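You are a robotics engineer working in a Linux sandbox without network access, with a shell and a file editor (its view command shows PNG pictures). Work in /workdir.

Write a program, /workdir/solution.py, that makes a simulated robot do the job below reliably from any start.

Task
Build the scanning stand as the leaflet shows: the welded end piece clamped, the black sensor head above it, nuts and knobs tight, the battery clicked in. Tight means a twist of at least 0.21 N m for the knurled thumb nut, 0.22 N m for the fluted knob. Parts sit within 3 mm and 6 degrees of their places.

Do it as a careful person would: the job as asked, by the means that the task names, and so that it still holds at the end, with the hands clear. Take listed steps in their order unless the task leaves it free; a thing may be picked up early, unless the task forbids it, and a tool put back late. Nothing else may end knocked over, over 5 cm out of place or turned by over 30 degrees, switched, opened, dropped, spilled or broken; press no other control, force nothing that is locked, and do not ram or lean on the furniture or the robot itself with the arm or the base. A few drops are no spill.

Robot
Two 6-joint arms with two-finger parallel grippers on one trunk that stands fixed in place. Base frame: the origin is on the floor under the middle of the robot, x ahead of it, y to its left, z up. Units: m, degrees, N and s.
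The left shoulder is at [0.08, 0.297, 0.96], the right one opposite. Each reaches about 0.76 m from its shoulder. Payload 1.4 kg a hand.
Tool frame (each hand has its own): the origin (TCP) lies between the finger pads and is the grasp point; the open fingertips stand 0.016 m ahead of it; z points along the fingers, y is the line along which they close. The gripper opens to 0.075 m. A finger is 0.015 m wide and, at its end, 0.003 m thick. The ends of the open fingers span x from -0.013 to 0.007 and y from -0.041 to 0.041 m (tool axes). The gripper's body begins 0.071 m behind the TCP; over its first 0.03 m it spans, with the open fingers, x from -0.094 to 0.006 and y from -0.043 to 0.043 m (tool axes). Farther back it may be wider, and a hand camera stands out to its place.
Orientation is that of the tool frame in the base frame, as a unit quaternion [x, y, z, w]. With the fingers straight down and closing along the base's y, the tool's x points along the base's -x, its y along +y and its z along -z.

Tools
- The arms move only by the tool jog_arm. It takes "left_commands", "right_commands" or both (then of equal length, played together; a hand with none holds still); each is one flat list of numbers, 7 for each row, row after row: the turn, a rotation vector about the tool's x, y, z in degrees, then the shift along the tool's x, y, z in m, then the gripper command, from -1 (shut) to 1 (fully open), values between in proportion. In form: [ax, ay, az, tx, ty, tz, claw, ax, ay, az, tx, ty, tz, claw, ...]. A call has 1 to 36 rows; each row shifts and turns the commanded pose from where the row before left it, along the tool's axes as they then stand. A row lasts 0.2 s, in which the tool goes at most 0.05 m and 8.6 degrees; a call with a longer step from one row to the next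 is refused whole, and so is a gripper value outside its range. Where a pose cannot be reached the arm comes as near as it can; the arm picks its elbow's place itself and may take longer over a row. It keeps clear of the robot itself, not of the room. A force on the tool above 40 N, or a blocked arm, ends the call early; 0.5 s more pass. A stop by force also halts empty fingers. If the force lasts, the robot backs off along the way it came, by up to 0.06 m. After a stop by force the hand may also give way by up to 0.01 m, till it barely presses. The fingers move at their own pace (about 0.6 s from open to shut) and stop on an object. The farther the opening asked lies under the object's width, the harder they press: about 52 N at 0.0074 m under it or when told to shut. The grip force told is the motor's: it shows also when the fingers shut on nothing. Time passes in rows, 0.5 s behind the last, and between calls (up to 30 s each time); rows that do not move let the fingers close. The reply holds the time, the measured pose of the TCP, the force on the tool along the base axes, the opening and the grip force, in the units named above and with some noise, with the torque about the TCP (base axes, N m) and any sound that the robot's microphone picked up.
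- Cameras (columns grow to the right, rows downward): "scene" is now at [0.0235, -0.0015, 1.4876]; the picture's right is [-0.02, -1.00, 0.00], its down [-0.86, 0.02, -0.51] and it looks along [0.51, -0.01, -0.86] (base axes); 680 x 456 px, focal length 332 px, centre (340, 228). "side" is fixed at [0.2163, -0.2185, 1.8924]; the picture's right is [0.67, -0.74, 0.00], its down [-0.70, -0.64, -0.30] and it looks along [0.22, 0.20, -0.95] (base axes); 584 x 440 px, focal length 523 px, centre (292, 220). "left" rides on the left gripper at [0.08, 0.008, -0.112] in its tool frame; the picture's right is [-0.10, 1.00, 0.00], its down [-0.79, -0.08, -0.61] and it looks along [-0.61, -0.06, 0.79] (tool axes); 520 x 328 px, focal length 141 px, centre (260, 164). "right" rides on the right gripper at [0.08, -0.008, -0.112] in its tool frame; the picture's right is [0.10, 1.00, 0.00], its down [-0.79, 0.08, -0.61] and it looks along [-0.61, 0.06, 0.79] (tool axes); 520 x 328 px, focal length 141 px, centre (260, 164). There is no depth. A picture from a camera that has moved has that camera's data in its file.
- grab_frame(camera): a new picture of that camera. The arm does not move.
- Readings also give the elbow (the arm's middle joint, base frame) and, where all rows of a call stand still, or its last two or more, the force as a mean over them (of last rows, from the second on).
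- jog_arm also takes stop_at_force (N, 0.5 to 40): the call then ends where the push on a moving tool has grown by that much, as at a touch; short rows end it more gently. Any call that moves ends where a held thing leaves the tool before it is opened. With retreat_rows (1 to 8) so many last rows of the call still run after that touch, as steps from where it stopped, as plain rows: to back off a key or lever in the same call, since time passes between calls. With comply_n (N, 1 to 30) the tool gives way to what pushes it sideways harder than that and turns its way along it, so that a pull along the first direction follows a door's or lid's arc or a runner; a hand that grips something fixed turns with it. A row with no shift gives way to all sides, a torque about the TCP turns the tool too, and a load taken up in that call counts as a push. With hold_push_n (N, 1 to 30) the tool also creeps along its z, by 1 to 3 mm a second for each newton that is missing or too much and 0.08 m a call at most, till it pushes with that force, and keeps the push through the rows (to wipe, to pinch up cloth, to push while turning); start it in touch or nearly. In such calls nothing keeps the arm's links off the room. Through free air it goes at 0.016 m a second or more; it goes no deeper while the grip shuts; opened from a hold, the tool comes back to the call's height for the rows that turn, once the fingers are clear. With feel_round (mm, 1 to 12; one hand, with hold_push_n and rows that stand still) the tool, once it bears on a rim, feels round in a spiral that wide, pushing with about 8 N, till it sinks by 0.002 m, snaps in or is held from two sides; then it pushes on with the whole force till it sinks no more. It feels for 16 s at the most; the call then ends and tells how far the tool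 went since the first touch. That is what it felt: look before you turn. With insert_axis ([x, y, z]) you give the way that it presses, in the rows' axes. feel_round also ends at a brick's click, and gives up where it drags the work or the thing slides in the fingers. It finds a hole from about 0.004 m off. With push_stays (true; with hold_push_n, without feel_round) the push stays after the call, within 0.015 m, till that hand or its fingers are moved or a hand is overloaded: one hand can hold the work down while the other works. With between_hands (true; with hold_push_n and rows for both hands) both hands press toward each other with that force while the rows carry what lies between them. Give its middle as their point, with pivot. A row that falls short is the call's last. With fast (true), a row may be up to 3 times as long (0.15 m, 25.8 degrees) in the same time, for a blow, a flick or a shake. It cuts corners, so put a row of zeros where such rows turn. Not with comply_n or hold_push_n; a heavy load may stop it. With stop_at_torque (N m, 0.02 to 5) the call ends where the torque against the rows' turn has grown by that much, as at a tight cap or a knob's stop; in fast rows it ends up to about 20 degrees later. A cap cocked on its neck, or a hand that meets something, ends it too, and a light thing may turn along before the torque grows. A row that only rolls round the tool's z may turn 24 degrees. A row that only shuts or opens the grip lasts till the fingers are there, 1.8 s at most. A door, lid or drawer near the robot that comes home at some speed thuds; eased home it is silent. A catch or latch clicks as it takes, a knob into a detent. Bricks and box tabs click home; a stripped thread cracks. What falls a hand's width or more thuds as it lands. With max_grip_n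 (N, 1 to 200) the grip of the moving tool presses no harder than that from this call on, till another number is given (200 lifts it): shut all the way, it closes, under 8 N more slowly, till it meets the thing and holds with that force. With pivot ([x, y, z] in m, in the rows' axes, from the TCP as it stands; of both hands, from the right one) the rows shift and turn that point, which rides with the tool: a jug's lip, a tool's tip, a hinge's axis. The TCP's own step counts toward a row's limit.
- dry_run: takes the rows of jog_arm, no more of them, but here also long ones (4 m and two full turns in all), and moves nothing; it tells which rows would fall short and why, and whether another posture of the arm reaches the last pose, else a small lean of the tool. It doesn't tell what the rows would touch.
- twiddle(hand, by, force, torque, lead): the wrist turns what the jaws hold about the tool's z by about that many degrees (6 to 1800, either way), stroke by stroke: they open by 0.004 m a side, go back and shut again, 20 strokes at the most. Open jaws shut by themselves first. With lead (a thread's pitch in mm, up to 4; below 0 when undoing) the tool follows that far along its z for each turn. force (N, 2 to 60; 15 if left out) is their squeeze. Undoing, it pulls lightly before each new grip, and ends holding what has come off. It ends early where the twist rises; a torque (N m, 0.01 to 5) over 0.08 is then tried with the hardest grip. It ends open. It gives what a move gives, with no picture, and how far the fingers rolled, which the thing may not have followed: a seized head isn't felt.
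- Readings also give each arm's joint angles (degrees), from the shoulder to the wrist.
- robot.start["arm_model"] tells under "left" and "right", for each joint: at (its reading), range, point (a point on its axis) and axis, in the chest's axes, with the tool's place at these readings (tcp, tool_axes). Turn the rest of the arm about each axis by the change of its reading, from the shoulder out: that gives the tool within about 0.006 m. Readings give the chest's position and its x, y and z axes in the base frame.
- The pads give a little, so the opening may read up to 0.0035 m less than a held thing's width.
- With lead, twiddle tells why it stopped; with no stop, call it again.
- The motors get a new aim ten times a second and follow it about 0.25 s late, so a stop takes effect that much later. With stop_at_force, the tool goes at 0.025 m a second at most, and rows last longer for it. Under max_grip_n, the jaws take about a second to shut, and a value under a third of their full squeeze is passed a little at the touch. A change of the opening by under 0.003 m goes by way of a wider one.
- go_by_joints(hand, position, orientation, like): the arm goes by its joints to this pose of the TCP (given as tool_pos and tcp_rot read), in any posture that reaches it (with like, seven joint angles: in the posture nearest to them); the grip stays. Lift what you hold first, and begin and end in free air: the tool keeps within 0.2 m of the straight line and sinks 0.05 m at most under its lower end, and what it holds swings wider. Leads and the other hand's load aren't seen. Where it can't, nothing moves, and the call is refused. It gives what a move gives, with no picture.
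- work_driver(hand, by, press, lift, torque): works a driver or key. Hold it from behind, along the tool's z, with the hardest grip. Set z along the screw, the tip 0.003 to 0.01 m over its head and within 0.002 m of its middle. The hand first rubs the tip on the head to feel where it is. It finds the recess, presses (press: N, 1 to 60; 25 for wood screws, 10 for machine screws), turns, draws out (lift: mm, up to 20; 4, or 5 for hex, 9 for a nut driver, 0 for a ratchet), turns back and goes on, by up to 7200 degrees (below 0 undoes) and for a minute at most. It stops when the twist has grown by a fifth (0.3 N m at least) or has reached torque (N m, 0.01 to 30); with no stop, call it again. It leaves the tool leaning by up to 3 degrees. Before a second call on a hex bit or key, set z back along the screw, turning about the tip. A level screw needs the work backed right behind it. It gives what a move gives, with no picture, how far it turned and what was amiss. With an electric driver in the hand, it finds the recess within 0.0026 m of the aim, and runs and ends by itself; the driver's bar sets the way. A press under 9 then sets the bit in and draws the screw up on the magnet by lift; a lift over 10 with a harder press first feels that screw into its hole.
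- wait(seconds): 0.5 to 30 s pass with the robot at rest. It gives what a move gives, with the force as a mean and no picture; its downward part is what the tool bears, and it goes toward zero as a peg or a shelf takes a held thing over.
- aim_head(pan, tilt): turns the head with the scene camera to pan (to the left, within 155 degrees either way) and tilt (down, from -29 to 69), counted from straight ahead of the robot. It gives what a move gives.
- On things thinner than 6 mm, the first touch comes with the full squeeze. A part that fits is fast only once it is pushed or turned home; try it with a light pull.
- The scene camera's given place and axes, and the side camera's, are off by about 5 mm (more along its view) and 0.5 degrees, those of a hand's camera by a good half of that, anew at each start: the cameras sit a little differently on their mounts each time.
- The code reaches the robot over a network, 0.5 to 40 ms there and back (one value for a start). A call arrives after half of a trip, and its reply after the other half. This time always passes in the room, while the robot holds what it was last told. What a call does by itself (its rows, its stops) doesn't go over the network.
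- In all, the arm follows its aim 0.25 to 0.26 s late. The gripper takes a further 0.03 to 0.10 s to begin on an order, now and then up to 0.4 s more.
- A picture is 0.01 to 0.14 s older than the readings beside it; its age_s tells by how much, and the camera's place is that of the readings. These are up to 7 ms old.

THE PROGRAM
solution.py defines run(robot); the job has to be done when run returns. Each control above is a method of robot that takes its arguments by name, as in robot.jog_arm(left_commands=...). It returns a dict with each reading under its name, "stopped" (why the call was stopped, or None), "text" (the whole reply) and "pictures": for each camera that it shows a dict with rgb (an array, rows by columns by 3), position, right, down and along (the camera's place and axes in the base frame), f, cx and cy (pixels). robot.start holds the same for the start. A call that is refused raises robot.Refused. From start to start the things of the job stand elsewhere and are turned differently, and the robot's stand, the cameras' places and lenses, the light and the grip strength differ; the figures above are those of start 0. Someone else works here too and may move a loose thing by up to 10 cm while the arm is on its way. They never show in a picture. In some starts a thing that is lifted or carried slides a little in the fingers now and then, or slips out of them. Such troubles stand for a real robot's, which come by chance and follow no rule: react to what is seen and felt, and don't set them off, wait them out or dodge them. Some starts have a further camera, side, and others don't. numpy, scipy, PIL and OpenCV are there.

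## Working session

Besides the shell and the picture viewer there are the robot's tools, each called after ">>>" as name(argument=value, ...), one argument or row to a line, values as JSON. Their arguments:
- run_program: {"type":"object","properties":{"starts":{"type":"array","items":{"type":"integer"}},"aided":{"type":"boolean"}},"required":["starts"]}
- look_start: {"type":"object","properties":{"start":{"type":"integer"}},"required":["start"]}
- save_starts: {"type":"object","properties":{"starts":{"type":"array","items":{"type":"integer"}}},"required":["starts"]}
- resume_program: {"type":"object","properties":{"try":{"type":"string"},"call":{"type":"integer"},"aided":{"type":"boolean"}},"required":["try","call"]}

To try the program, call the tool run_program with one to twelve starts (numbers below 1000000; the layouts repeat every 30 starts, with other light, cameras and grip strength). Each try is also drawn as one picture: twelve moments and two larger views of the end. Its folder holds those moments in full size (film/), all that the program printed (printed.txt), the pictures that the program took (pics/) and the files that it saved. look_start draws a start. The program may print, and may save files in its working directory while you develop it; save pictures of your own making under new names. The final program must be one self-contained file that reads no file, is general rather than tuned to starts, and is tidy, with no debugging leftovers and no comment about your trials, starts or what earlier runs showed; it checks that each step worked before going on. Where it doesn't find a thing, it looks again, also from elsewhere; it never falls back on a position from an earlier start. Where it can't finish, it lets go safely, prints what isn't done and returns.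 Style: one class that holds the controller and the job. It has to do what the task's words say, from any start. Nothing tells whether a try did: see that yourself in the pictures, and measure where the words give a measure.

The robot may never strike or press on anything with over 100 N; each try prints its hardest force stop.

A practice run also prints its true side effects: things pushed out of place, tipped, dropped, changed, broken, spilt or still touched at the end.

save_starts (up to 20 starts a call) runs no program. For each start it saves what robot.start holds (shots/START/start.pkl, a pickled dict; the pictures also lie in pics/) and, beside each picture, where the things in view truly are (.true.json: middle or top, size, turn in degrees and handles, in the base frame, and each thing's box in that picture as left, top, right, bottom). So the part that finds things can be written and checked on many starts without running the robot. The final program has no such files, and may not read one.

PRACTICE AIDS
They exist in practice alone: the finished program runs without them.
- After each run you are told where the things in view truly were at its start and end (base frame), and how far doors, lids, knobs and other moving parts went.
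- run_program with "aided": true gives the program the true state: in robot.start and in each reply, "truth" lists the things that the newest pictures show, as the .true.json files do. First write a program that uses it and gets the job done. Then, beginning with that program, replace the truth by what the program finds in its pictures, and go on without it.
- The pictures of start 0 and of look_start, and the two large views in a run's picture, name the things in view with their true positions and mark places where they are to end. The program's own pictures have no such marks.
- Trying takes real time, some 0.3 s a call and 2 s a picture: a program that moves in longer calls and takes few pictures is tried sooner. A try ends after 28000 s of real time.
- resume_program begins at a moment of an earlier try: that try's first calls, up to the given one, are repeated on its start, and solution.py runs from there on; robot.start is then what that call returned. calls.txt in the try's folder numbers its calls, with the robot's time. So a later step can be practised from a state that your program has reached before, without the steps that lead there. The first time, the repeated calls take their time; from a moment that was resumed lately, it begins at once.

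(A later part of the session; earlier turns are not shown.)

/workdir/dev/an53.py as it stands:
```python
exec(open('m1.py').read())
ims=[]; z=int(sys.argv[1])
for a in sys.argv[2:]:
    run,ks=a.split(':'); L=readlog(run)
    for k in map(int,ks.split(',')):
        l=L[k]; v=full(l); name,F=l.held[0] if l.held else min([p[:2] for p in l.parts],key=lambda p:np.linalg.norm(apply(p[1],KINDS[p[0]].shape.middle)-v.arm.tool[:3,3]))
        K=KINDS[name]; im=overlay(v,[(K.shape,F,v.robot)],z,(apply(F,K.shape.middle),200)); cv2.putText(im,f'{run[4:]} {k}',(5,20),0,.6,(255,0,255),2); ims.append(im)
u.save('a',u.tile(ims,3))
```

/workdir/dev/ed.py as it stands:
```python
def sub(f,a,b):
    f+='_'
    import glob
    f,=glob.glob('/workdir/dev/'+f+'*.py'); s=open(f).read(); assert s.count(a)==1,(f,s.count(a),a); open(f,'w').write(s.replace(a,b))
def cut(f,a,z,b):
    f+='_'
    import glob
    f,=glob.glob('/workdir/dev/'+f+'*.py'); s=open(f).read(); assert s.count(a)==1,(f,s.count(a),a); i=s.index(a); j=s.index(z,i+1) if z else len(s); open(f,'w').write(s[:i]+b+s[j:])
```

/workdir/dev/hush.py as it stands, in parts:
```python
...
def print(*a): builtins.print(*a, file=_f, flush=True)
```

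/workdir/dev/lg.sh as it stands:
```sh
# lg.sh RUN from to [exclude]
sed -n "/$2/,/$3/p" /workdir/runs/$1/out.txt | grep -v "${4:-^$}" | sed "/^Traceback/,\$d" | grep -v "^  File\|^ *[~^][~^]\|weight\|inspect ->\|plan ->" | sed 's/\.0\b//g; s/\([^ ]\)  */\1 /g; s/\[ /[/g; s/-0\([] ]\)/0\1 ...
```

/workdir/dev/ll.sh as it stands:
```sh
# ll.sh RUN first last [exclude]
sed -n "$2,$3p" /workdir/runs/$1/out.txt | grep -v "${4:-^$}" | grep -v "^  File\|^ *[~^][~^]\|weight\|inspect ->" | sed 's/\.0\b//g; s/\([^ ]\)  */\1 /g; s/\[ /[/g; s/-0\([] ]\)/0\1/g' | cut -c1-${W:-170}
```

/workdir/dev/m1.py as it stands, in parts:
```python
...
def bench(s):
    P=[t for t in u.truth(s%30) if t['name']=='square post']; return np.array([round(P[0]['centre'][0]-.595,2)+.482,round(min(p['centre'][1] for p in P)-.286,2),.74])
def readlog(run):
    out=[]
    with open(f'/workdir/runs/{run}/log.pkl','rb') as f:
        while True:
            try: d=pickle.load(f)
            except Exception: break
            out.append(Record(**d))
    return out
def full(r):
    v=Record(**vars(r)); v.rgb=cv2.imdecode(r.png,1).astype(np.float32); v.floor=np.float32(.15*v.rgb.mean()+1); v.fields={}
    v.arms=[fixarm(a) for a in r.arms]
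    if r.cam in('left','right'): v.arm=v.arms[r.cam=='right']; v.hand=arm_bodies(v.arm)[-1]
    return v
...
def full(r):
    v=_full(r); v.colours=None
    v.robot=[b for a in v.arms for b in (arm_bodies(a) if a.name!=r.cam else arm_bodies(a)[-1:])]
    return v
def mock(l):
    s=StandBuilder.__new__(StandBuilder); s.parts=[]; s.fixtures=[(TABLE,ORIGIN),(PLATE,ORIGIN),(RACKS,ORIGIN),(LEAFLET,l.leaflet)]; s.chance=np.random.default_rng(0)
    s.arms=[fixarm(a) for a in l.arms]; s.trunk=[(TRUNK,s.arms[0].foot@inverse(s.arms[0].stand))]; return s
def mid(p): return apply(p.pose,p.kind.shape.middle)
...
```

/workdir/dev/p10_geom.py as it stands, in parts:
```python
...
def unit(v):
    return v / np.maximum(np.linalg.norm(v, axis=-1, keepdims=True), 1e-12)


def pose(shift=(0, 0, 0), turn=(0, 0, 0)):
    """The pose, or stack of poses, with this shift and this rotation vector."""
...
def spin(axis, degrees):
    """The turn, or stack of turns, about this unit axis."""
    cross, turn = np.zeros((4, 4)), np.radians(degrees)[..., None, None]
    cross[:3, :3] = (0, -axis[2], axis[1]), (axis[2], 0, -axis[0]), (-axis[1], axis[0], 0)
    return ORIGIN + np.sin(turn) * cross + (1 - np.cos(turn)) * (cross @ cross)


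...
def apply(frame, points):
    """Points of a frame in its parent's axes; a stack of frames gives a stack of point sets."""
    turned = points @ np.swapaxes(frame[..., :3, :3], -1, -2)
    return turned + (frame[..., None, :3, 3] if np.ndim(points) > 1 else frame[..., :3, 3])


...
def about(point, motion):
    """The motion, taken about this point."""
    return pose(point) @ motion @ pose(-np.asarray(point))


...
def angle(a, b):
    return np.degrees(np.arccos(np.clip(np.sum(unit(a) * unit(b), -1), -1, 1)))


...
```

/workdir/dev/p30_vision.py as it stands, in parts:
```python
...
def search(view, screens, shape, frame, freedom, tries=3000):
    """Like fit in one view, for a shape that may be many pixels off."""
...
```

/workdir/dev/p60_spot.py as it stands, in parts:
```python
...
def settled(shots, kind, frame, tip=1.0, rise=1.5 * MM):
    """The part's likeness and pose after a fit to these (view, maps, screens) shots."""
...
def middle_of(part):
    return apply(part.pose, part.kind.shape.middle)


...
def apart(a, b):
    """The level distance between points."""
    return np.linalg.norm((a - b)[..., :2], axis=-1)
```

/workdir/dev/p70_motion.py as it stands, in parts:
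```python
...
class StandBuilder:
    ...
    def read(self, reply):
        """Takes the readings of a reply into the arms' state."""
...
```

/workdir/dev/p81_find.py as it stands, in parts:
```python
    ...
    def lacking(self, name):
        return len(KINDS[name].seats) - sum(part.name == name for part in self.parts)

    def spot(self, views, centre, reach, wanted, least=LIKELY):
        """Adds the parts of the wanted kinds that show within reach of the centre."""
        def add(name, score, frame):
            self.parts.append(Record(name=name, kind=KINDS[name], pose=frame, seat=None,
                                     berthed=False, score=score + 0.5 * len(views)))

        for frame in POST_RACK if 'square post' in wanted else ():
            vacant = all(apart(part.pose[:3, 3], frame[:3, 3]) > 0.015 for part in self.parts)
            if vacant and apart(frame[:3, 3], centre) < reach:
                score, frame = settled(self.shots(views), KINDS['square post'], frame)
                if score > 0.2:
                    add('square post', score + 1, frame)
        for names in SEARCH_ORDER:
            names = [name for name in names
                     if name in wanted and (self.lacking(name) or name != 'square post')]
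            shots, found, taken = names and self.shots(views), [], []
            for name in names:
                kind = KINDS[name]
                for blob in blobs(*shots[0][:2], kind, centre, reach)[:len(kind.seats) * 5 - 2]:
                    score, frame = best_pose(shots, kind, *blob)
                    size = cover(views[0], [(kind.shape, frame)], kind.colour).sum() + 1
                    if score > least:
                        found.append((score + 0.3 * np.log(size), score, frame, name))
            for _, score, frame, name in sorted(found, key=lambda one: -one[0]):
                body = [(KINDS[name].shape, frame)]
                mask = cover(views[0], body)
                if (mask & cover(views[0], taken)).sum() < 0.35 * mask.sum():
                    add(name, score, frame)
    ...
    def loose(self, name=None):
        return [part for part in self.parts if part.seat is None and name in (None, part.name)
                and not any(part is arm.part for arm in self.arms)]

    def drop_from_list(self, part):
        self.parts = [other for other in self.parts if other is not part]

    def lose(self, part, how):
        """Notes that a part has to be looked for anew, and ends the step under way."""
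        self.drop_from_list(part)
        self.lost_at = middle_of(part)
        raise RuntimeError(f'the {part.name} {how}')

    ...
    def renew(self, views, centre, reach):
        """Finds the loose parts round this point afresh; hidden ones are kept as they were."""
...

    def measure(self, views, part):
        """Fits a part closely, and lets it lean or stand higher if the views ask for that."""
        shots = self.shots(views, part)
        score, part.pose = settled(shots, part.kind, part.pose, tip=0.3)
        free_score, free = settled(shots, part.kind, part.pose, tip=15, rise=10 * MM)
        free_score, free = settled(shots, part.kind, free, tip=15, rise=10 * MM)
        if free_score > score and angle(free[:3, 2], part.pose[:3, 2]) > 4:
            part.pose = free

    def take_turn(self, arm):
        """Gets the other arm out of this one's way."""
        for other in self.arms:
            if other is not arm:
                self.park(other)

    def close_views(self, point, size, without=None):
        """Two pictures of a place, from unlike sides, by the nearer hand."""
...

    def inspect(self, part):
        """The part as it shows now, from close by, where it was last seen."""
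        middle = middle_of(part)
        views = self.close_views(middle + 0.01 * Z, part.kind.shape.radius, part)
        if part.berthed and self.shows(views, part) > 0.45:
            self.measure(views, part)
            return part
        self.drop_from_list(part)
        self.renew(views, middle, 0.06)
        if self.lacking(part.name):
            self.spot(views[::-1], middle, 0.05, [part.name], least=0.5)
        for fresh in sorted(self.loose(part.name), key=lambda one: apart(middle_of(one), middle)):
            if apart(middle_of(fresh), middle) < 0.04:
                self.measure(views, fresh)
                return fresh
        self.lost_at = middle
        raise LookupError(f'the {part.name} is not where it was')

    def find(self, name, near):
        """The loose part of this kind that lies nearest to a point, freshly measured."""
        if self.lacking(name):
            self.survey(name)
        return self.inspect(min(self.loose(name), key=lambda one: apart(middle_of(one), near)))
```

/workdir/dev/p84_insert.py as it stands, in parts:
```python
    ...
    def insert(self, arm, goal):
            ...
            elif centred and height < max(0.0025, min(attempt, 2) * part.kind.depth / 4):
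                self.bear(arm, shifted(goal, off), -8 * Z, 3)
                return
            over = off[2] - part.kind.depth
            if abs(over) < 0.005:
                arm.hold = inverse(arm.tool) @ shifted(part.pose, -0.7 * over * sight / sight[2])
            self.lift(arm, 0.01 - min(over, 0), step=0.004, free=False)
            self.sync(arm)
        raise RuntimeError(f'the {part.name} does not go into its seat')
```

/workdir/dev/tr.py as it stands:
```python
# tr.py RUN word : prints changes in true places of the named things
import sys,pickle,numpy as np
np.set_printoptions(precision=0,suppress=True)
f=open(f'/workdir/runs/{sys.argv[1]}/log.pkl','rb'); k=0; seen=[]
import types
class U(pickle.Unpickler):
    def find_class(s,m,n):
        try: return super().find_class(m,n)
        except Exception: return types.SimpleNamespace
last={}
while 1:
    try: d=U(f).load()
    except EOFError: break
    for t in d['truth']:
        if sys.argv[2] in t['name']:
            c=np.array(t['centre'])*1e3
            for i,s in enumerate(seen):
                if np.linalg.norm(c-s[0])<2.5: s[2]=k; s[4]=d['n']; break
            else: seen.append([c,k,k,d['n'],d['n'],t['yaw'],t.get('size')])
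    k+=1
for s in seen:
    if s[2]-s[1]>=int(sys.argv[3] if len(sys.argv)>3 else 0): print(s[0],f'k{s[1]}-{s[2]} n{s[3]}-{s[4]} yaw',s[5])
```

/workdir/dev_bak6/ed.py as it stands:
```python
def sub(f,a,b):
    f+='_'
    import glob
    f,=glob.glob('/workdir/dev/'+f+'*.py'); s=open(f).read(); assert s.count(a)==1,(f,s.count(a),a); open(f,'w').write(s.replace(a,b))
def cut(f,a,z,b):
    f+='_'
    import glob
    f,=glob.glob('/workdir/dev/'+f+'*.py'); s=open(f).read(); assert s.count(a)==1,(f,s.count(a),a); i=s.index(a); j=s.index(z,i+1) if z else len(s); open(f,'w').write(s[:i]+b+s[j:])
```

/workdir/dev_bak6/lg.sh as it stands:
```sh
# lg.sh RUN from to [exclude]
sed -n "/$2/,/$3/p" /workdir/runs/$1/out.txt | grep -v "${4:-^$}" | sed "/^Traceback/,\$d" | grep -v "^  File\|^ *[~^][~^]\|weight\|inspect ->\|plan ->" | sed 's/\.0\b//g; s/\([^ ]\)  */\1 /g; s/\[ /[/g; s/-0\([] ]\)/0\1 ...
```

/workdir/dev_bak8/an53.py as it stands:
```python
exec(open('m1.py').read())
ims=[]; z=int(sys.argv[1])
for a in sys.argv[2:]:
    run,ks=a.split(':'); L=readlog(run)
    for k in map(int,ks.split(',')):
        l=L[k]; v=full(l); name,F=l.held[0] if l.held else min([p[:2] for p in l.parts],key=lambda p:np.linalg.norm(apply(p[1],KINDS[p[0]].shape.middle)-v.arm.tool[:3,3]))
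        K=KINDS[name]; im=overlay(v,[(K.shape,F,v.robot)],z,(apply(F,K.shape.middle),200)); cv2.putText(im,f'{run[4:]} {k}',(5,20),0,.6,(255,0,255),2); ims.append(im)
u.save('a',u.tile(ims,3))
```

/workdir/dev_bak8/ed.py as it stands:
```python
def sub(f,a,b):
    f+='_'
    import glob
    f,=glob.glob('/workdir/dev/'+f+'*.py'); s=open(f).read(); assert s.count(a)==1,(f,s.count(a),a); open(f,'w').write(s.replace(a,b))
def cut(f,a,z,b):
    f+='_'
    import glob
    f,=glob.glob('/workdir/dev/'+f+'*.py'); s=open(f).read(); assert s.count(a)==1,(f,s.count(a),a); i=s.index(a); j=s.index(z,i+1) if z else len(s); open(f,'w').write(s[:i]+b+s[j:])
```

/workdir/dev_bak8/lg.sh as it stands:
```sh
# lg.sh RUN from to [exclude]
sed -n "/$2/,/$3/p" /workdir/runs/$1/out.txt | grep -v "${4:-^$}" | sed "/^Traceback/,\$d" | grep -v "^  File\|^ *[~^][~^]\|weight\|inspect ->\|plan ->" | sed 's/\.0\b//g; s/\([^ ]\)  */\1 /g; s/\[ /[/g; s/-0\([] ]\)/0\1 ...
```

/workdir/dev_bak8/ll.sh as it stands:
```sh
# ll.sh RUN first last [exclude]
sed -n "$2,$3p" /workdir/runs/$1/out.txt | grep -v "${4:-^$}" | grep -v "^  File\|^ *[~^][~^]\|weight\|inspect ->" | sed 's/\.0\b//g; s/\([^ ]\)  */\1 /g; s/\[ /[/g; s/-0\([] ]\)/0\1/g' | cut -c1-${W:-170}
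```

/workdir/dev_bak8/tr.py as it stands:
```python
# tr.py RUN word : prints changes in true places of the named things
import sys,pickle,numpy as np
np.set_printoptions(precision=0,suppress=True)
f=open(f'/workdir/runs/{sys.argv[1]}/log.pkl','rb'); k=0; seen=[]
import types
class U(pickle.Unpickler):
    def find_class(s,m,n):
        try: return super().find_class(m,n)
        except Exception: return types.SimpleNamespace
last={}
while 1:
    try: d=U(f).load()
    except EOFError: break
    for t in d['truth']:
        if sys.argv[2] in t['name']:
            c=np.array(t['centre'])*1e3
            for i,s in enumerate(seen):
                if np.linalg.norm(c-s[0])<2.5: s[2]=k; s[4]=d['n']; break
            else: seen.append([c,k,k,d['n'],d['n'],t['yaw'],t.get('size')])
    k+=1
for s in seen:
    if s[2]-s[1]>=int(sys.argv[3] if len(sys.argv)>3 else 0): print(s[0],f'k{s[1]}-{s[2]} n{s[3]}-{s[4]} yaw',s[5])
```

View /workdir/v/a.png

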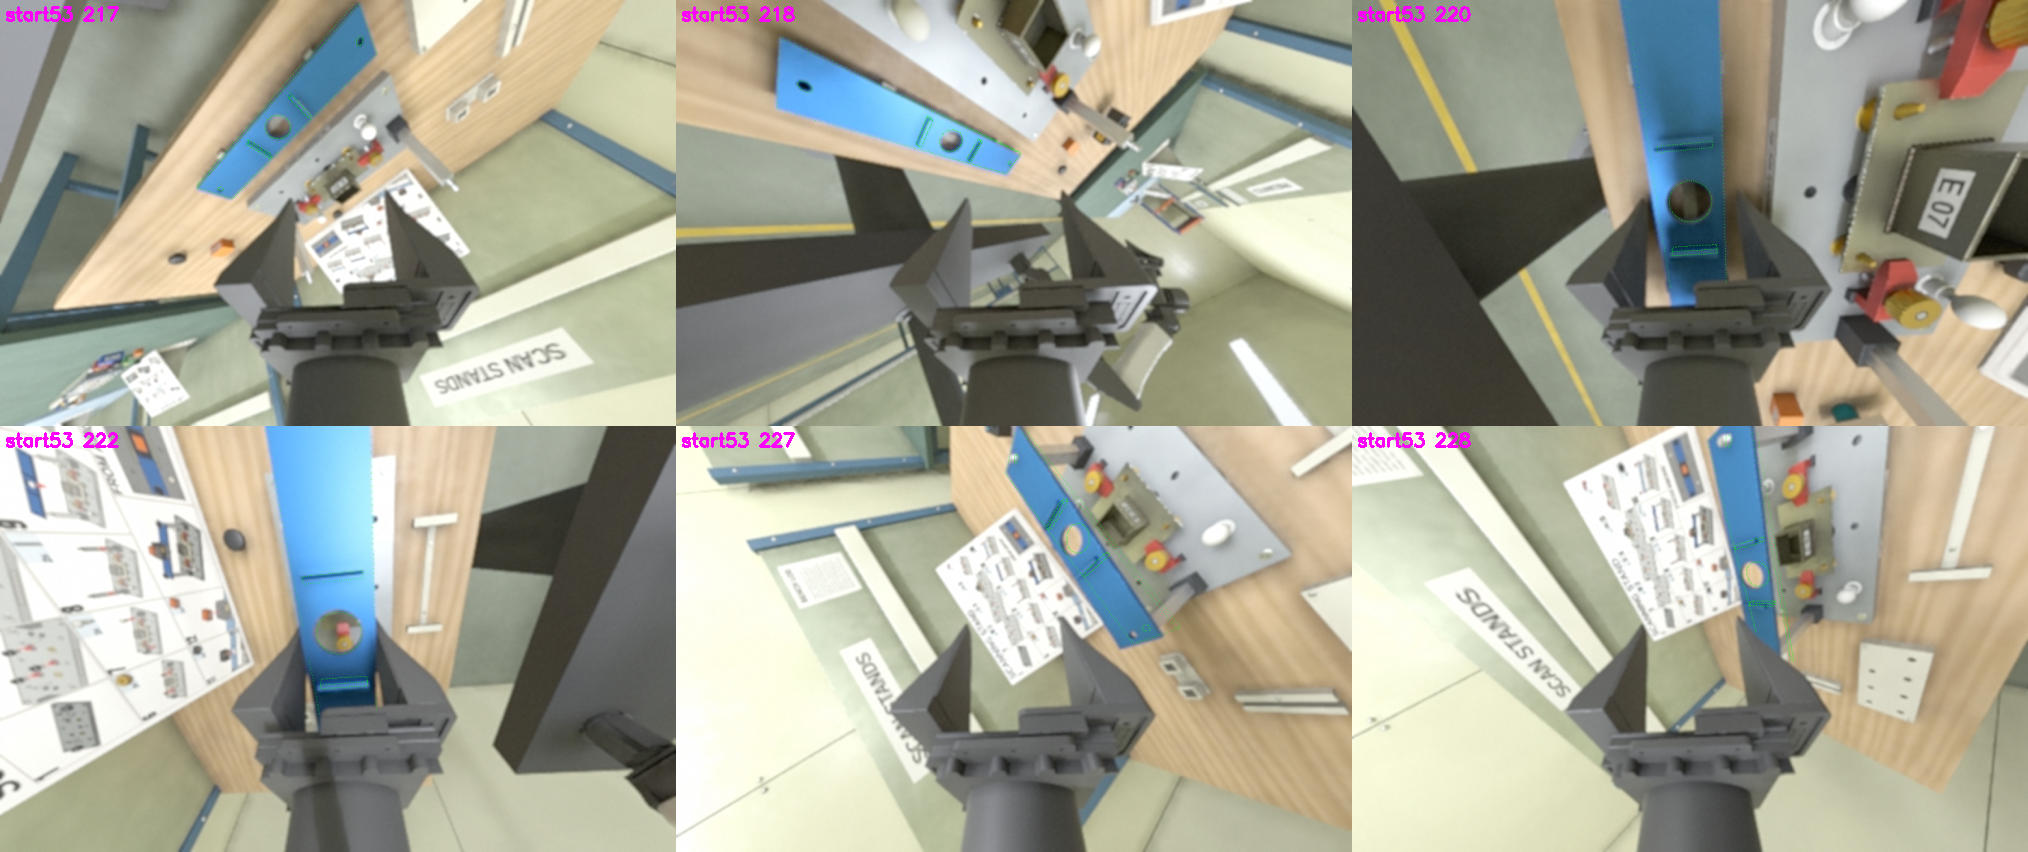

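```bash
cd /workdir/dev; cat > ins.py <<'E'
# ins.py RUN line : the insertion that ends at this line, one row for each look
exec(open('m1.py').read())
import re
np.set_printoptions(precision=1)
run=sys.argv[1]; T=open(f'/workdir/runs/{run}/out.txt').read().split('\n'); L=readlog(run); B=bench(int(run.split('t')[-1]))
ends=[int(a) for a in sys.argv[2:]] or [i for i,l in enumerate(T) if 'does not go into' in l]
for e in ends:
    s=max(i for i in range(e) if T[i].lstrip().startswith('pick n'))
    for l in T[s:e]:
        l=re.sub(' +',' ',l).replace('[ ','[').strip()
        if l.startswith('look#'): k=int(l[5:].split()[0])
        elif l.startswith(('pick n','place n')): print(l[:190])
        elif l.startswith('hook ->'): print('   ',l)
        elif l.startswith('hold'):
            n,F=L[k].held[0]; m=apply(F,KINDS[n].shape.middle); c=[np.array(t['centre'])-B for t in L[k].truth if t['name']==n]
            c=min(c,key=lambda c:np.linalg.norm(c-m)) if c else None
            print(k,re.sub(r'amt \[.*?\] ','',l[11:]),'' if c is None else f'true {c*1e3} t-m {(c-m)*1e3}'.replace('  ',' '))
E
python3 ins.py 031_start30 | awk 'NR<15||NR>24&&NR<36'; python3 ins.py 031_start32 | head -14
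```

```text
pick n690 t1141 knurled thumb nut left grip[-4.5 0.0 17.7 0.0 153.0 0.0] -> [-0.0 -84.0 56.5 -0.0 0.0 -45.0] seat 0 c0.0 q[-42.0 59.8 -34.9 -51.3 -1.8 -2.2]
place n698 t1150 gap 26.7 force [-0.6 -0.4 -3.8] hold err [-0.4 0.0 -0.4 0.0 -0.1 0.0]
167 0.80/97 > [-160.1 529.4 -37.2 0.1 -0.0 14.1] -3.8 true [-160.0 445.0  27.0] t-m [ 0.0 -0.4 -0.5]
168 0.80/98 > [0.7 -1.4 23.4 0.2 0.0 -0.3] 1.1 true [ 1.0 -86.0 88.0] t-m [ 0.2 -0.6 0.0]
169 0.85/99 > [-5.8 2.3 11.5 -1.8 -7.8 0.1] -1.1 true [ -5.0 -83.0 75.0] t-m [ 2.0 -1.6 -0.8]
    hook -> False
170 0.86/91 > [12.0 -2.2 4.0 0.3 -1.0 0.0] 0.1 true [ 12.0 -87.0 68.0] t-m [ 0.1 -0.7 -0.5]
171 0.82/101 > [-5.2 -0.1 12.0 -2.0 -7.2 -0.3] -0.6 true [ -2.0 -88.0 74.0] t-m [ 4.2 -4.0 -2.5]
    hook -> False
172 0.87/91 > [13.6 1.2 -2.5 1.6 -0.8 0.3] -0.6 true [ 17.0 -86.0 60.0] t-m [ 3.4 -2.9 -2.2]
173 0.82/103 > [-2.6 -3.8 16.5 1.5 -8.0 -0.3] 1.4 true [ 1.0 -92.0 78.0] t-m [ 4.8 -4.0 -2.9]
    hook -> False
174 0.83/96 > [15.6 4.2 -0.7 0.1 -1.1 -0.4] 0.3 true [ 19.0 -84.0 62.0] t-m [ 3.5 -4.2 -1.8]
175 0.87/103 > [-1.2 -2.4 13.4 5.6 -5.7 -0.3] 0.4 true [ 2.0 -91.0 75.0] t-m [ 4.0 -3.8 -2.8]
310 0.82/90 > [215.6 -550.6 -172.6 -1.5 4.4 -83.6] -1.5 
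311 0.86/88 > [2.4 0.4 18.7 -0.6 0.1 -0.8] 0.9 
312 0.88/90 > [-1.3 -1.7 10.1 7.5 -4.3 -0.1] 1.4 
    hook -> True
313 0.78/81 > [3.5 6.9 -0.1 1.1 0.1 -0.1] 3.8 
314 0.87/92 > [-1.3 -1.0 13.5 4.7 -7.6 -0.1] 1.4 
    hook -> True
315 0.80/74 > [11.6 5.4 -0.1 -0.3 -0.7 -0.2] 3.3 
316 0.88/92 > [1.3 -0.1 13.8 0.8 -8.7 -0.1] 1.1 
    hook -> True
317 0.79/91 > [13.0 -4.1 -0.3 -0.0 -1.0 -0.3] 3.0 
pick n412 t694 knurled thumb nut left grip[-6.4 0.0 15.9 0.0 135.0 0.0] -> [0.0 -84.0 56.5 0.0 0.0 -45.0] seat 0 c0.0 q[-36.8 41.5 8.4 -94.1 -6.1 -5.2]
place n422 t711 gap 26.0 force [9.3 1.7 -5.1] hold err [-0.1 -0.0 0.2 -0.0 -0.1 0.0]
108 0.76/93 > [219.4 418.1 -42.4 0.3 0.8 29.5] -5.1 true [ 222.0 334.0  21.0] t-m [ 2.5 -0.1 -1.0]
109 0.82/93 > [-0.8 -0.6 22.0 -0.5 -0.6 0.1] 1.9 true [ 1.0 -87.0 86.0] t-m [ 1.8 -2.6 -0.4]
110 0.84/94 > [-1.6 -1.5 14.6 5.9 -5.8 -0.1] 1.3 true [ 1.0 -89.0 78.0] t-m [ 3.4 -2.7 -1.1]
    hook -> False
111 0.83/88 > [10.1 3.8 5.6 0.1 -1.4 -0.1] -0.2 true [ 12.0 -82.0 70.0] t-m [ 2.1 -1.8 -0.1]
112 0.86/100 > [2.2 2.2 13.7 -7.9 1.9 0.0] 2.0 true [ 9.0 -87.0 77.0] t-m [ 6.6 -6.2 -1.4]
    hook -> False
113 0.81/94 > [-7.1 -12.0 2.6 -0.7 -0.0 0.3] 2.5 true [  0.0 -103.0  65.0] t-m [ 7.1 -7.1 -2.1]
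114 0.64/100 > [-2.9 -1.9 11.0 2.5 -7.6 -0.1] 1.1 true [ 14.0 -104.0  73.0] t-m [ 17.9 -17.5 -3.4]
    hook -> True
115 0.76/94 > [-9.6 1.7 -4.0 0.4 -0.6 -0.2] 3.1 true [  8.0 -100.0  57.0] t-m [ 17.7 -17.6 -3.6]
116 0.71/92 > [-0.5 4.1 10.1 -7.8 2.4 0.0] 0.8 true [ 18.0 -97.0 73.0] t-m [ 18.1 -18.2 -1.7]
```

```bash
cd /workdir/dev; n=$(grep -n "look#312" ../runs/031_start30/out.txt | cut -d: -f1); W=120 sh ll.sh 031_start30 $((n-6)) $((n+44)) "hook n\|sink n" | awk '!/ b \[/ || NR%3==0'; rm -f ../v/*; python3 an53.py 4 031_start30:312,313,314,315,317,319
```

```text
  look#310 r
  hold found 0.82/90 amt [-0.1 -0.2 0.1 -0.4 0] > [215.6 -550.6 -172.6 -1.5 4.4 -83.6] -1.5
  look#311 r [2.8 0.3 0.4 0.2 -0.1 -0.4]
  hold found 0.86/88 amt [0 -0.1 0.1 0.3 0] > [2.4 0.4 18.7 -0.6 0.1 -0.8] 0.9
  insert n1483 t2445 right [1.3 148.8 189 0 0 59.6]
      look#312 r [0.6 0.2 0 0.1 0 -0.2]
      hold found 0.88/90 amt [0.1 0 0 -0.3 0] > [-1.3 -1.7 10.1 7.5 -4.3 -0.1] 1.4
      b [0.3 0.4 -2.5] > [-1.5 -1.3 6.7 7 -4.5 0.2] 3.8
      b [0.8 1.8 -2.5] > [-0.7 -1.7 6.7 7.1 -4.4 0.1] 2.5
      b [1.1 3.3 -2.5] > [1.9 3 7.6 7.8 -4.7 0.5] 1.8
      hook -> True
      b [0 0 -3.5] > [2.5 4.9 -1.5 1 0.3 0.1] 0.9
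    look#313 r [0.8 0.1 0.7 0.2 -0.1 -0.2]
    hold found 0.78/81 amt [-0.2 0 0 0 0] > [3.5 6.9 -0.1 1.1 0.1 -0.1] 3.8
      look#314 r [0.9 0.5 -0.4 0 0 -0.1]
      hold found 0.87/92 amt [0.1 0.1 0.1 -0.4 0] > [-1.3 -1 13.5 4.7 -7.6 -0.1] 1.4
      b [0 0 -2.5] > [-1.2 -2.4 6.3 4 -7.3 0] 4
      b [1.3 0.7 -2.5] > [-1.8 -0.6 6.3 4.2 -7.5 0] 3.3
      b [2.7 1.4 -2.5] > [3.6 1.6 7.9 4.5 -8 -0.2] 2.6
      hook -> True
    look#315 r [1.5 -0.3 0.1 0.2 0 -0.4]
    hold found 0.80/74 amt [-0.2 -0.1 0 0.1 0] > [11.6 5.4 -0.1 -0.3 -0.7 -0.2] 3.3
      look#316 r [0.8 0.6 0 0.1 0 -0.1]
      hold found 0.88/92 amt [0.1 0.1 0 -0.4 0] > [1.3 -0.1 13.8 0.8 -8.7 -0.1] 1.1
      b [1 0 -2.5] > [0.6 -1 6.9 0.1 -8.4 -0.1] 2.1
      b [2.5 0 -2.5] > [7.3 -2.1 8 0.1 -8.9 -0.6] 2.3
```

View /workdir/v/a.png

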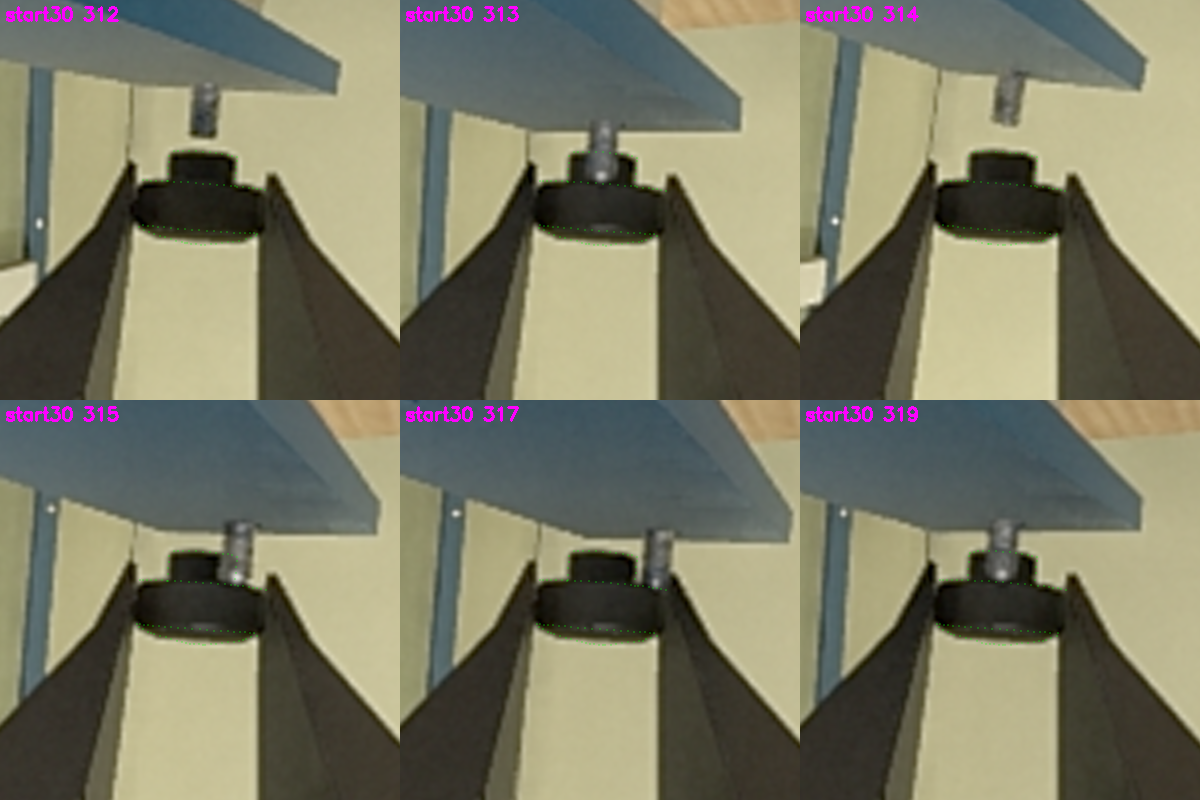

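```bash
cd /workdir/dev; cat > an64.py <<'E'
exec(open('m1.py').read())
import re
np.set_printoptions(precision=1)
R=[]
for run in sorted(sum([glob.glob(f'/workdir/runs/{a}*') for a in sys.argv[1:]],[])):
    T=open(run+'/out.txt').read().split('\n'); run=run.split('/')[-1]; L=readlog(run); B=bench(int(run.split('t')[-1]))
    for i,l in enumerate(T):
        if not l.lstrip().startswith('insert n'): continue
        e=next((j for j in range(i,len(T)) if re.match(' *(release n|RAISED)',T[j])),len(T)-1)
        ks=[int(x) for x in re.findall(r'look#(\d+)',' '.join(T[i:e]))]
        if not ks or not L[ks[0]].held: continue
        out=[]
        for k in (ks[0]-2,ks[0]):
            n,F=L[k].held[0]; m=apply(F,KINDS[n].shape.middle); c=[np.array(t['centre'])-B for t in L[k].truth if t['name']==n]
            c=min(c,key=lambda c:np.linalg.norm(c-m)) if c else m+9
            s=unit(m-L[k].pose[:3,3]); h=unit(s*(1,1,0)); out+=[(c-m)@h*1e3,(c-m)@np.cross(Z,h)*1e3,(c-m)[2]*1e3]
        if np.linalg.norm(out[3:])<30: R.append((n,angle(s,-Z),len(ks)//2,*out))
A=np.array([r[1:] for r in R]); N=np.array([r[0] for r in R])
for lo,hi in ((0,35),(35,50),(50,65),(65,80),(80,130)):
    a=A[(A[:,0]>=lo)&(A[:,0]<hi)&(N!='sensor bridge')]; print(lo,hi,len(a),'first ok %.2f'%np.mean(a[:,1]==1),'pick',a[:,2:5].mean(0),a[:,2:5].std(0),'seat',a[:,5:].mean(0),a[:,5:].std(0))
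for n in KINDS:
    a=A[N==n]
    if len(a): print(n,len(a),'sight %.0f first ok %.2f'%(a[:,0].mean(),np.mean(a[:,1]==1)),a[:,5:].mean(0),a[:,5:].std(0))
for r in R:
    if r[2]>1: print(r[0],np.array(r[1:]))
E
python3 an64.py 031
```

```text
0 35 42 first ok 0.95 pick [-0.5 -0.0  0.2] [ 0.8  0.7  1.0] seat [-0.4 -0.1  0.8] [ 0.7  0.5  1.1]
35 50 24 first ok 1.00 pick [-0.7 -0.2 -1.5] [ 1.1  0.8  6.9] seat [-0.7 -0.1  0.7] [ 1.1  0.4  1.2]
50 65 45 first ok 0.96 pick [-0.9 -0.2  0.3] [ 1.4  0.7  1.1] seat [-1.0 -0.2  0.6] [ 1.2  0.4  0.9]
65 80 34 first ok 0.85 pick [-1.0 -0.2 -0.8] [ 1.5  0.7  4.2] seat [-1.1 -0.1  0.3] [ 1.9  0.5  1.2]
80 130 12 first ok 0.92 pick [-0.4 -0.4 -0.2] [ 1.3  0.6  0.7] seat [-0.8  0.1 -0.1] [ 1.7  0.4  0.7]
rest button 37 sight 52 first ok 0.89 [-1.9 -0.1  1.1] [ 1.5  0.3  1.0]
locating pin 24 sight 43 first ok 0.96 [-0.8 -0.1  0.5] [ 0.6  0.3  0.7]
welded end piece 12 sight 50 first ok 1.00 [-0.2 -0.3  0.5] [ 0.5  0.9  0.6]
strap clamp 21 sight 48 first ok 0.95 [-1.0 -0.1  1.1] [ 0.9  0.4  0.9]
knurled thumb nut 22 sight 55 first ok 0.91 [ 0.1  0.1  0.3] [ 1.5  0.5  1.0]
reference target 19 sight 53 first ok 1.00 [-0.6 -0.1 -0.0] [ 0.8  0.3  0.7]
square post 17 sight 70 first ok 0.88 [-0.0 -0.0  0.3] [ 1.2  0.4  1.7]
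sensor bridge 12 sight 63 first ok 0.67 [-1.2 -0.4  3.8] [ 3.4  1.3  4.0]
black sensor head 5 sight 45 first ok 1.00 [-0.8 -0.5 -1.0] [ 1.4  1.3  0.8]
locating pin [15.2  2.0 -0.1  0.1 -0.3 -0.3  0.4  0.4]
knurled thumb nut [66.7  6.0  0.2 -0.3 -0.5  2.5  0.3 -0.8]
knurled thumb nut [76.6  6.0  2.4  0.7 -1.0  4.3  0.6 -1.1]
rest button [77.4  6.0 -2.5 -0.4 -0.3 -3.3 -0.2  0.4]
rest button [82.6  2.0 -4.0 -0.7  1.0 -4.9 -0.2  0.9]
sensor bridge [73.5  3.0  3.7  0.5 -0.2  3.1 -0.4 -1.0]
sensor bridge [72.3  6.0 -4.6 -0.0  6.8 -5.3  2.2  5.2]
rest button [57.9  2.0 -4.2 -0.2  2.1 -3.8 -0.1  2.3]
square post [70.2  2.0  0.2  0.6  1.1 -0.8  0.5  5.0]
strap clamp [22.6  2.0 -1.7  0.8  0.9 -2.0 -0.3  2.9]
sensor bridge [74.5  6.0  8.0 -4.1 -1.5  6.6 -3.3  1.9]
rest button [68.2  3.0 -4.9 -1.7  0.3 -4.9 -0.2  1.8]
sensor bridge [26.0  2.0 -2.1 -1.1  7.5 -3.6 -1.3  7.4]
square post [61.1  3.0  2.5 -0.6 -0.2  2.7 -0.4  0.7]
```

```bash
cd /workdir/dev; cat > /tmp/e.py <<'E'
from ed import *
cut('p81','    def measure(','    def take_turn','''    def measure(self, views, part):
        """Fits a part closely, and lets it lean or stand higher if the views ask for that."""
        shots, kind, middle = self.shots(views, part), part.kind, middle_of(part)
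        steps = np.arange(-2, 5) * 0.005 if kind.shape.radius > 0.1 else (0,)
        starts = [*pose(np.outer(steps, unit(views[0].pose[:3, 3] - middle))),
                  about(middle, spin(Z, 180))]
        score, part.pose = max((settled(shots, kind, start @ part.pose, tip=0.3)
                                for start in starts), key=lambda one: one[0])
        free_score, free = settled(shots, kind, part.pose, tip=15, rise=10 * MM)
        free_score, free = settled(shots, kind, free, tip=15, rise=10 * MM)
        if free_score > score and (angle(free[:3, 2], part.pose[:3, 2]) > 4 or len(steps) > 1):
            part.pose = free

''')
cut('p81','    def inspect(','    def find(','''    def inspect(self, part):
        """The part as it shows now, from close by, where it was last seen."""
        middle = middle_of(part)
        views = self.close_views(middle + 0.01 * Z, part.kind.shape.radius, part)
        score, part.pose = settled(self.shots(views, part), part.kind, part.pose)
        if not part.berthed or score < 0.45:
            self.drop_from_list(part)
            self.renew(views, middle, 0.06)
            if self.lacking(part.name):
                self.spot(views[::-1], middle, 0.05, [part.name], least=0.5)
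            fresh = min((one for one in self.loose(part.name)
                         if apart(middle_of(one), middle) < 0.04),
                        key=lambda one: apart(middle_of(one), middle), default=None)
            if fresh is None and score < 0.55:
                self.lose(part, 'is not where it was')
            if fresh is None or fresh.score < score + 1:
                self.drop_from_list(fresh)
                self.enlist(part, score + 1)
            else:
                part = fresh
        self.measure(views, part)
        return part

''')
cut('p81','        def add(name, score, frame):','        for frame in POST_RACK','''        def add(name, score, frame):
            self.enlist(Record(name=name, kind=KINDS[name], pose=frame, seat=None, berthed=False),
                        score + 0.5 * len(views))

''')
sub('p81','''            for name in names:
                while self.lacking(name) < 0:
                    self.drop_from_list(min(self.loose(name), key=lambda part: part.score))
''','')
sub('p81','''    def drop_from_list(self, part):''','''    def enlist(self, part, score):
        """Adds a part; if that makes one too many of its kind, the least sure one goes."""
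        part.score = score
        self.parts.append(part)
        if self.lacking(part.name) < 0:
            self.drop_from_list(min(self.loose(part.name), key=lambda one: one.score))

    def drop_from_list(self, part):''')
E
PYTHONPATH=. python3 /tmp/e.py; cat > an65.py <<'E'
# replays the inspections of these runs
exec(open('m1.py').read())
import re
np.set_printoptions(precision=1)
def one(run):
    T=open(run+'/out.txt').read().split('\n'); run=run.split('/')[-1]; L=readlog(run); B=bench(int(run.split('t')[-1])); out=[]
    for i,l in enumerate(T):
        m=re.match(r' *inspect n\d+ t\d+ (.*)',l)
        if not m or not re.search(sys.argv[1],m[1]) or 'look#' not in T[i+2] or 'look#' not in T[i+1]: continue
        ks=[int(re.search(r'look#(\d+)',x)[1]) for x in T[i+1:i+3]]; name=m[1]
        s=mock(L[ks[1]]); s.lost={}; s.parts=[Record(name=n,kind=KINDS[n],pose=F,seat=st,score=1,berthed=False) for n,F,st in L[ks[1]].parts]
        V=[full(L[k]) for k in ks]; s.close_views=lambda *a: V
        P=[p for p in s.loose(name)]
        if not P: continue
        p=min(P,key=lambda p:sum(angle(mid(p)-v.pose[:3,3],v.pose[:3,2]-.3*v.pose[:3,1]) for v in V))
        c=[np.array(t['centre'])-B for k in ks for t in L[k].truth if t['name']==name]
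        if not c: continue
        c=min(c,key=lambda c:np.linalg.norm(c-mid(p)))
        if np.linalg.norm(c-mid(p))>.03: continue
        try: p=s.inspect(p); e=(c-mid(p))*1e3
        except Exception as x: e=np.full(3,99.)
        out.append((name,run,ks,e))
    return out
from multiprocessing import Pool
R=sum(Pool(2).map(one,sorted(sum([glob.glob(f'/workdir/runs/{a}*') for a in sys.argv[2:]],[]))),[])
for n in KINDS:
    E=np.array([r[3] for r in R if r[0]==n and r[3][0]<99])
    if len(E): print(n,len(E),np.median(E,0),E.std(0))
for r in R:
    if np.linalg.norm(r[3])>4.5: print(*r)
E
time python3 an65.py "bridge|piece" 031
```

```text
welded end piece 18 [ 0.3  0.5 -1.1] [ 0.5  0.6  0.4]
sensor bridge 12 [-0.3 -0.1  0.7] [ 0.4  1.4  1.0]
sensor bridge 031_start46 [208, 209] [-0.1 -4.6  1.0]
real	0m26.029s
user	0m36.583s
sys	0m1.750s
```

```bash
cd /workdir/dev; for r in 34 35 52 48 36 30 37; do echo == $r; grep "drag n" ../runs/031_start$r/out.txt | sed 's/\.[0-9]\b//g; s/  */ /g' | cut -c1-200; done; python3 tr.py 031_start34 clamp 0 | awk '$1>"[6"'; python3 tr.py 031_start35 clamp 0 ; python3 tr.py 031_start52 nut 0 | head -6;  W=150 sh lg.sh 031_start34 "drag n" "not where" | head -9
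```

```text
== 34
 drag n372 t580 strap clamp left grip[ -7 7 38 16 149 -72] -> [130 459 -6 -14 17 78] seat 0 c2 q[ 40 76 -41 -69 -41 51]
 drag n411 t676 strap clamp left grip[ -7 7 38 20 148 -71] -> [130 458 -6 -15 17 78] seat 0 c2 q[ 40 76 -41 -69 -42 48]
 drag n448 t768 strap clamp left grip[ -6 7 38 29 149 -67] -> [128 460 -6 -15 17 82] seat 0 c2 q[ 39 78 -47 -62 -41 43]
 drag n485 t864 strap clamp left grip[ -6 6 39 22 155 -64] -> [121 462 -6 -16 17 85] seat 0 c2 q[ 40 77 -45 -60 -38 49]
== 35
 drag n470 t783 strap clamp left grip[ -4 -8 36 -36 138 79] -> [173 214 -8 11 19 -57] seat 0 c3 q[-23 85 -52 -69 53 -36]
 drag n484 t835 strap clamp left grip[-11 -3 39 -15 139 40] -> [ 70 218 -5 12 18 -61] seat 0 c2 q[-18 46 8 -88 15 -42]
== 52
 drag n519 t869 knurled thumb nut left grip[ -5 3 28 -85 126 -56] -> [147 126 -0 -0 0 -0] seat 0 c1 q[ -7 75 -38 -76 -17 81]
 drag n554 t974 knurled thumb nut left grip[-26 4 7 34 90 -30] -> [142 137 13 -60 74 60] seat 0 c1 q[ -8 68 -29 -78 -8 85]
 drag n586 t1070 knurled thumb nut left grip[ 5 -0 -13 31 -30 -92] -> [ 144 158 16 -1 -179 -1] seat 0 c1 q[-11 66 -24 -78 8 103]
== 48
 drag n584 t902 knurled thumb nut left grip[ -7 -3 28 -107 94 -39] -> [138 180 0 0 0 -2] seat 0 c2 q[-15 62 -13 -90 12 105]
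== 36
 drag n195 t456 rest button left grip[ -5 4 37 107 70 41] -> [201 367 -0 0 -1 0] seat 0 c2 q[ -2 59 5 -120 -14 -103]
 drag n217 t503 rest button left grip[ -15 -2 20 -115 92 -26] -> [ 224 351 10 -116 22 115] seat 0 c3 q[ 0 62 -5 -107 -28 -94]
== 30
 drag n595 t977 strap clamp left grip[ -7 -6 37 -49 150 74] -> [ 238 279 -5 23 12 -122] seat 0 c4 q[ -5 65 -7 -116 -1 -91]
== 37
 drag n412 t718 strap clamp left grip[-15 0 39 151 -16 60] -> [139 196 -7 -15 17 79] seat 0 c4 q[-16 63 -24 -56 22 -94]
 drag n516 t913 strap clamp left grip[-15 2 34 109 58 56] -> [129 439 -5 -4 21 26] seat 0 c1 q[ 17 51 9 -104 -8 -107]
[673. 460. 746.] k0-101 n7-414 yaw -100.0
[670. 461. 746.] k102-111 n420-451 yaw -97.0
[664. 463. 746.] k112-121 n457-488 yaw -93.0
[643. 467. 751.] k122-138 n495-567 yaw -116.0
[463. 375. 754.] k0-144 n7-591 yaw -90.0
[683. 309. 746.] k0-119 n7-473 yaw 122.0
[658. 228. 746.] k120-122 n481-487 yaw 117.0
[605. 228. 751.] k123-144 n493-591 yaw 132.0
[345. 445. 748.] k0-201 n7-857 yaw -14.0
[654.   8. 748.] k0-129 n7-524 yaw 3.0
[654.  27. 753.] k130-137 n531-557 yaw -13.0
[658.  48. 748.] k138-145 n564-589 yaw -14.0
[662.  77. 757.] k155-155 n627-627 yaw -13.0
[568. 287. 762.] k156-156 n630-630 yaw -41.0
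    drag n372 t580 strap clamp left grip[-7.2 7.6 38 16.2 149.9 -72.1] -> [130.9 459.3 -6.9 -14.9 17.7 78.9] seat 0 c2.6 q[40.1 76.9 -41.5 -69.6 -41.9
      look#91 l
      track -> found 0.92/206 amt [0.3 0.2 -0.4 -0.5 0.1 0.1]
  inspect n380 t621 strap clamp
    look#92 l
    look#93 l [0.1 0.1 0.2 0 -0.1 0.1]
    RAISED inspect LookupError('the strap clamp is not where it was') 
    drag n411 t676 strap clamp left grip[-7.2 7.7 38 20.1 148.4 -71.2] -> [130.3 458.6 -6.7 -15.1 17.8 78.9] seat 0 c2.5 q[40 76.8 -41.8 -69.2 -42.1 4
      look#101 l
```

```bash
cd /workdir/dev; cat an28.py; cat u.py | head -30
```

```text
from m1 import *
LAY=pickle.load(open('lay.pkl','rb'))
def layout(s,c=0,k=0):
    b=ideal(s,c,k); b.fixtures[3]=(LEAFLET,LAY[s%30][0])
    for t in truths([Record(truth=u.truth(s%30))],s):
        K=KINDS[t['name']]; F=pose(t['c'],(t['yaw']+180*('clamp' in t['name']))*Z)@spin(Y,t['tilt'])@pose(-K.shape.middle); b.parts.append(Record(name=t['name'],kind=K,pose=F,seat=None))
        low=apply(F,K.shape.points)[:,2].min()
        if abs(low)<.003 or low<0: F[2,3]-=low
    if s>=30:
        r=np.random.default_rng(s)
        for a in b.arms: a.errors[OFFSET]=r.normal(size=6)*(.4,.4,.4,0,1.5,0)+r.choice(SIDES,6)*r.uniform(.5,1,6)*(0,0,0,3,0,5); a.errors[SHORT]=r.uniform(.001,.006); b.locate(a)
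    return b
def tag(st,K):
    return st.arm.name[0]+('' if any(st.grip is g for g in K.grips) else f'<c{st.grip.cost:.1f} roll{90-angle((st.start@st.grip.tool)[:3,1],Z):.0f} b{posture(st.arm,st.start@st.grip.tool)[2]-STRAIGHT:.0f}>')
def fake(b,out):
    def pick(p,m): out.append(p.name.split()[-1][:3]+'-'+tag(m,p.kind)); p.pose=m.end
    def drag(p,m): out.append("drag%s"%((m.end-m.start)[:2,3]*1e3).round().tolist()); p.pose=m.end
    b.pick=pick; b.place=lambda m:0; b.drag=drag; b.inspect=lambda p:p
def one(b,p,i,out):
    K=p.kind; goal=Record(pose=shifted(K.seats[i],K.thread*Z),depth=K.depth,seat=i,cost=0)
    if b.handiness(p,goal.pose)>99: return out.append('XSEAT '+p.name)
    for k in range(12):
        st=b.plan(p,goal)
        try: b.pick(p,st) if st else b.fetch(p)
        except RuntimeError as e: return out.append('X%s %s'%((mid(p)*1e3).round().tolist(),str(e)[-9:]))
        if st and st.seat is not None: return
    out.append('XLOOP')
if __name__=='__main__':
  for s in map(int,sys.argv[1:]):
    b=layout(s,0,.003); out=[]; t0=time.time(); fake(b,out)
    for p in b.loose():
        if b.threatened(p):
            out.append('EARLY')
            try: b.fetch(p)
            except RuntimeError: out.append('X '+p.name)
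    for n,K in KINDS.items():
        for i,F in enumerate(K.seats):
            if not b.loose(n): b.parts.append(Record(name=n,kind=K,pose=F,seat=i)); continue
            p=min(b.loose(n),key=lambda p:apart(mid(p),F[:3,3])); k=len(out); one(b,p,i,out)
            if len(out)<=k+2 and all(len(o)==5 for o in out[k:]): del out[k:]
            p.pose,p.seat=F,i
    print(s,f'{time.time()-t0:.0f}s',*out,flush=True)
import pickle, json, glob, cv2, numpy as np
def load(s): return pickle.load(open(f'/workdir/shots/{s}/start.pkl','rb'))
def truth(s):
    seen={}
    for f in glob.glob(f'/workdir/shots/{s}/pics/*.true.json'):
        for t in json.load(open(f))['things']:
            seen[(t['name'],tuple(t.get('centre',t.get('top',[]))))]=t
    return [seen[k] for k in sorted(seen)]
def proj(p,X):
    d=np.asarray(X)-p['position']; z=d@p['along']
    return np.stack([p['cx']+p['f']*(d@p['right'])/z,p['cy']+p['f']*(d@p['down'])/z],-1)
def ray(p,u,v):
    d=np.array(p['along'])+np.array(p['right'])*(u-p['cx'])/p['f']+np.array(p['down'])*(v-p['cy'])/p['f']
    return d/np.linalg.norm(d)
def back(p,u,v,z):
    d=ray(p,u,v); return np.array(p['position'])+d*(z-p['position'][2])/d[2]
def ortho(p,z,x0=0.2,x1=0.9,y0=-0.7,y1=0.7,res=0.002):
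    xs=np.arange(x1,x0,-res); ys=np.arange(y1,y0,-res)
    X=np.stack([*np.meshgrid(xs,ys,indexing='ij'),np.full((len(xs),len(ys)),z)],-1)
    uv=proj(p,X).astype(np.float32)-0.5
    return cv2.remap(p['rgb'],uv[...,0],uv[...,1],cv2.INTER_CUBIC)
def save(n,im,k=1):
    if k!=1: im=cv2.resize(im,None,fx=k,fy=k,interpolation=cv2.INTER_CUBIC)
    cv2.imwrite(f'/workdir/v/{n}.png',im[...,::-1] if im.ndim==3 else im)
def tile(ims,n):
    h=max(i.shape[0] for i in ims); w=max(i.shape[1] for i in ims)
    out=np.zeros((h*((len(ims)+n-1)//n),w*n,3),np.uint8)
    for k,i in enumerate(ims): out[k//n*h:k//n*h+i.shape[0],k%n*w:k%n*w+i.shape[1]]=i
    return out
def look(p,target,half,n=400):
```

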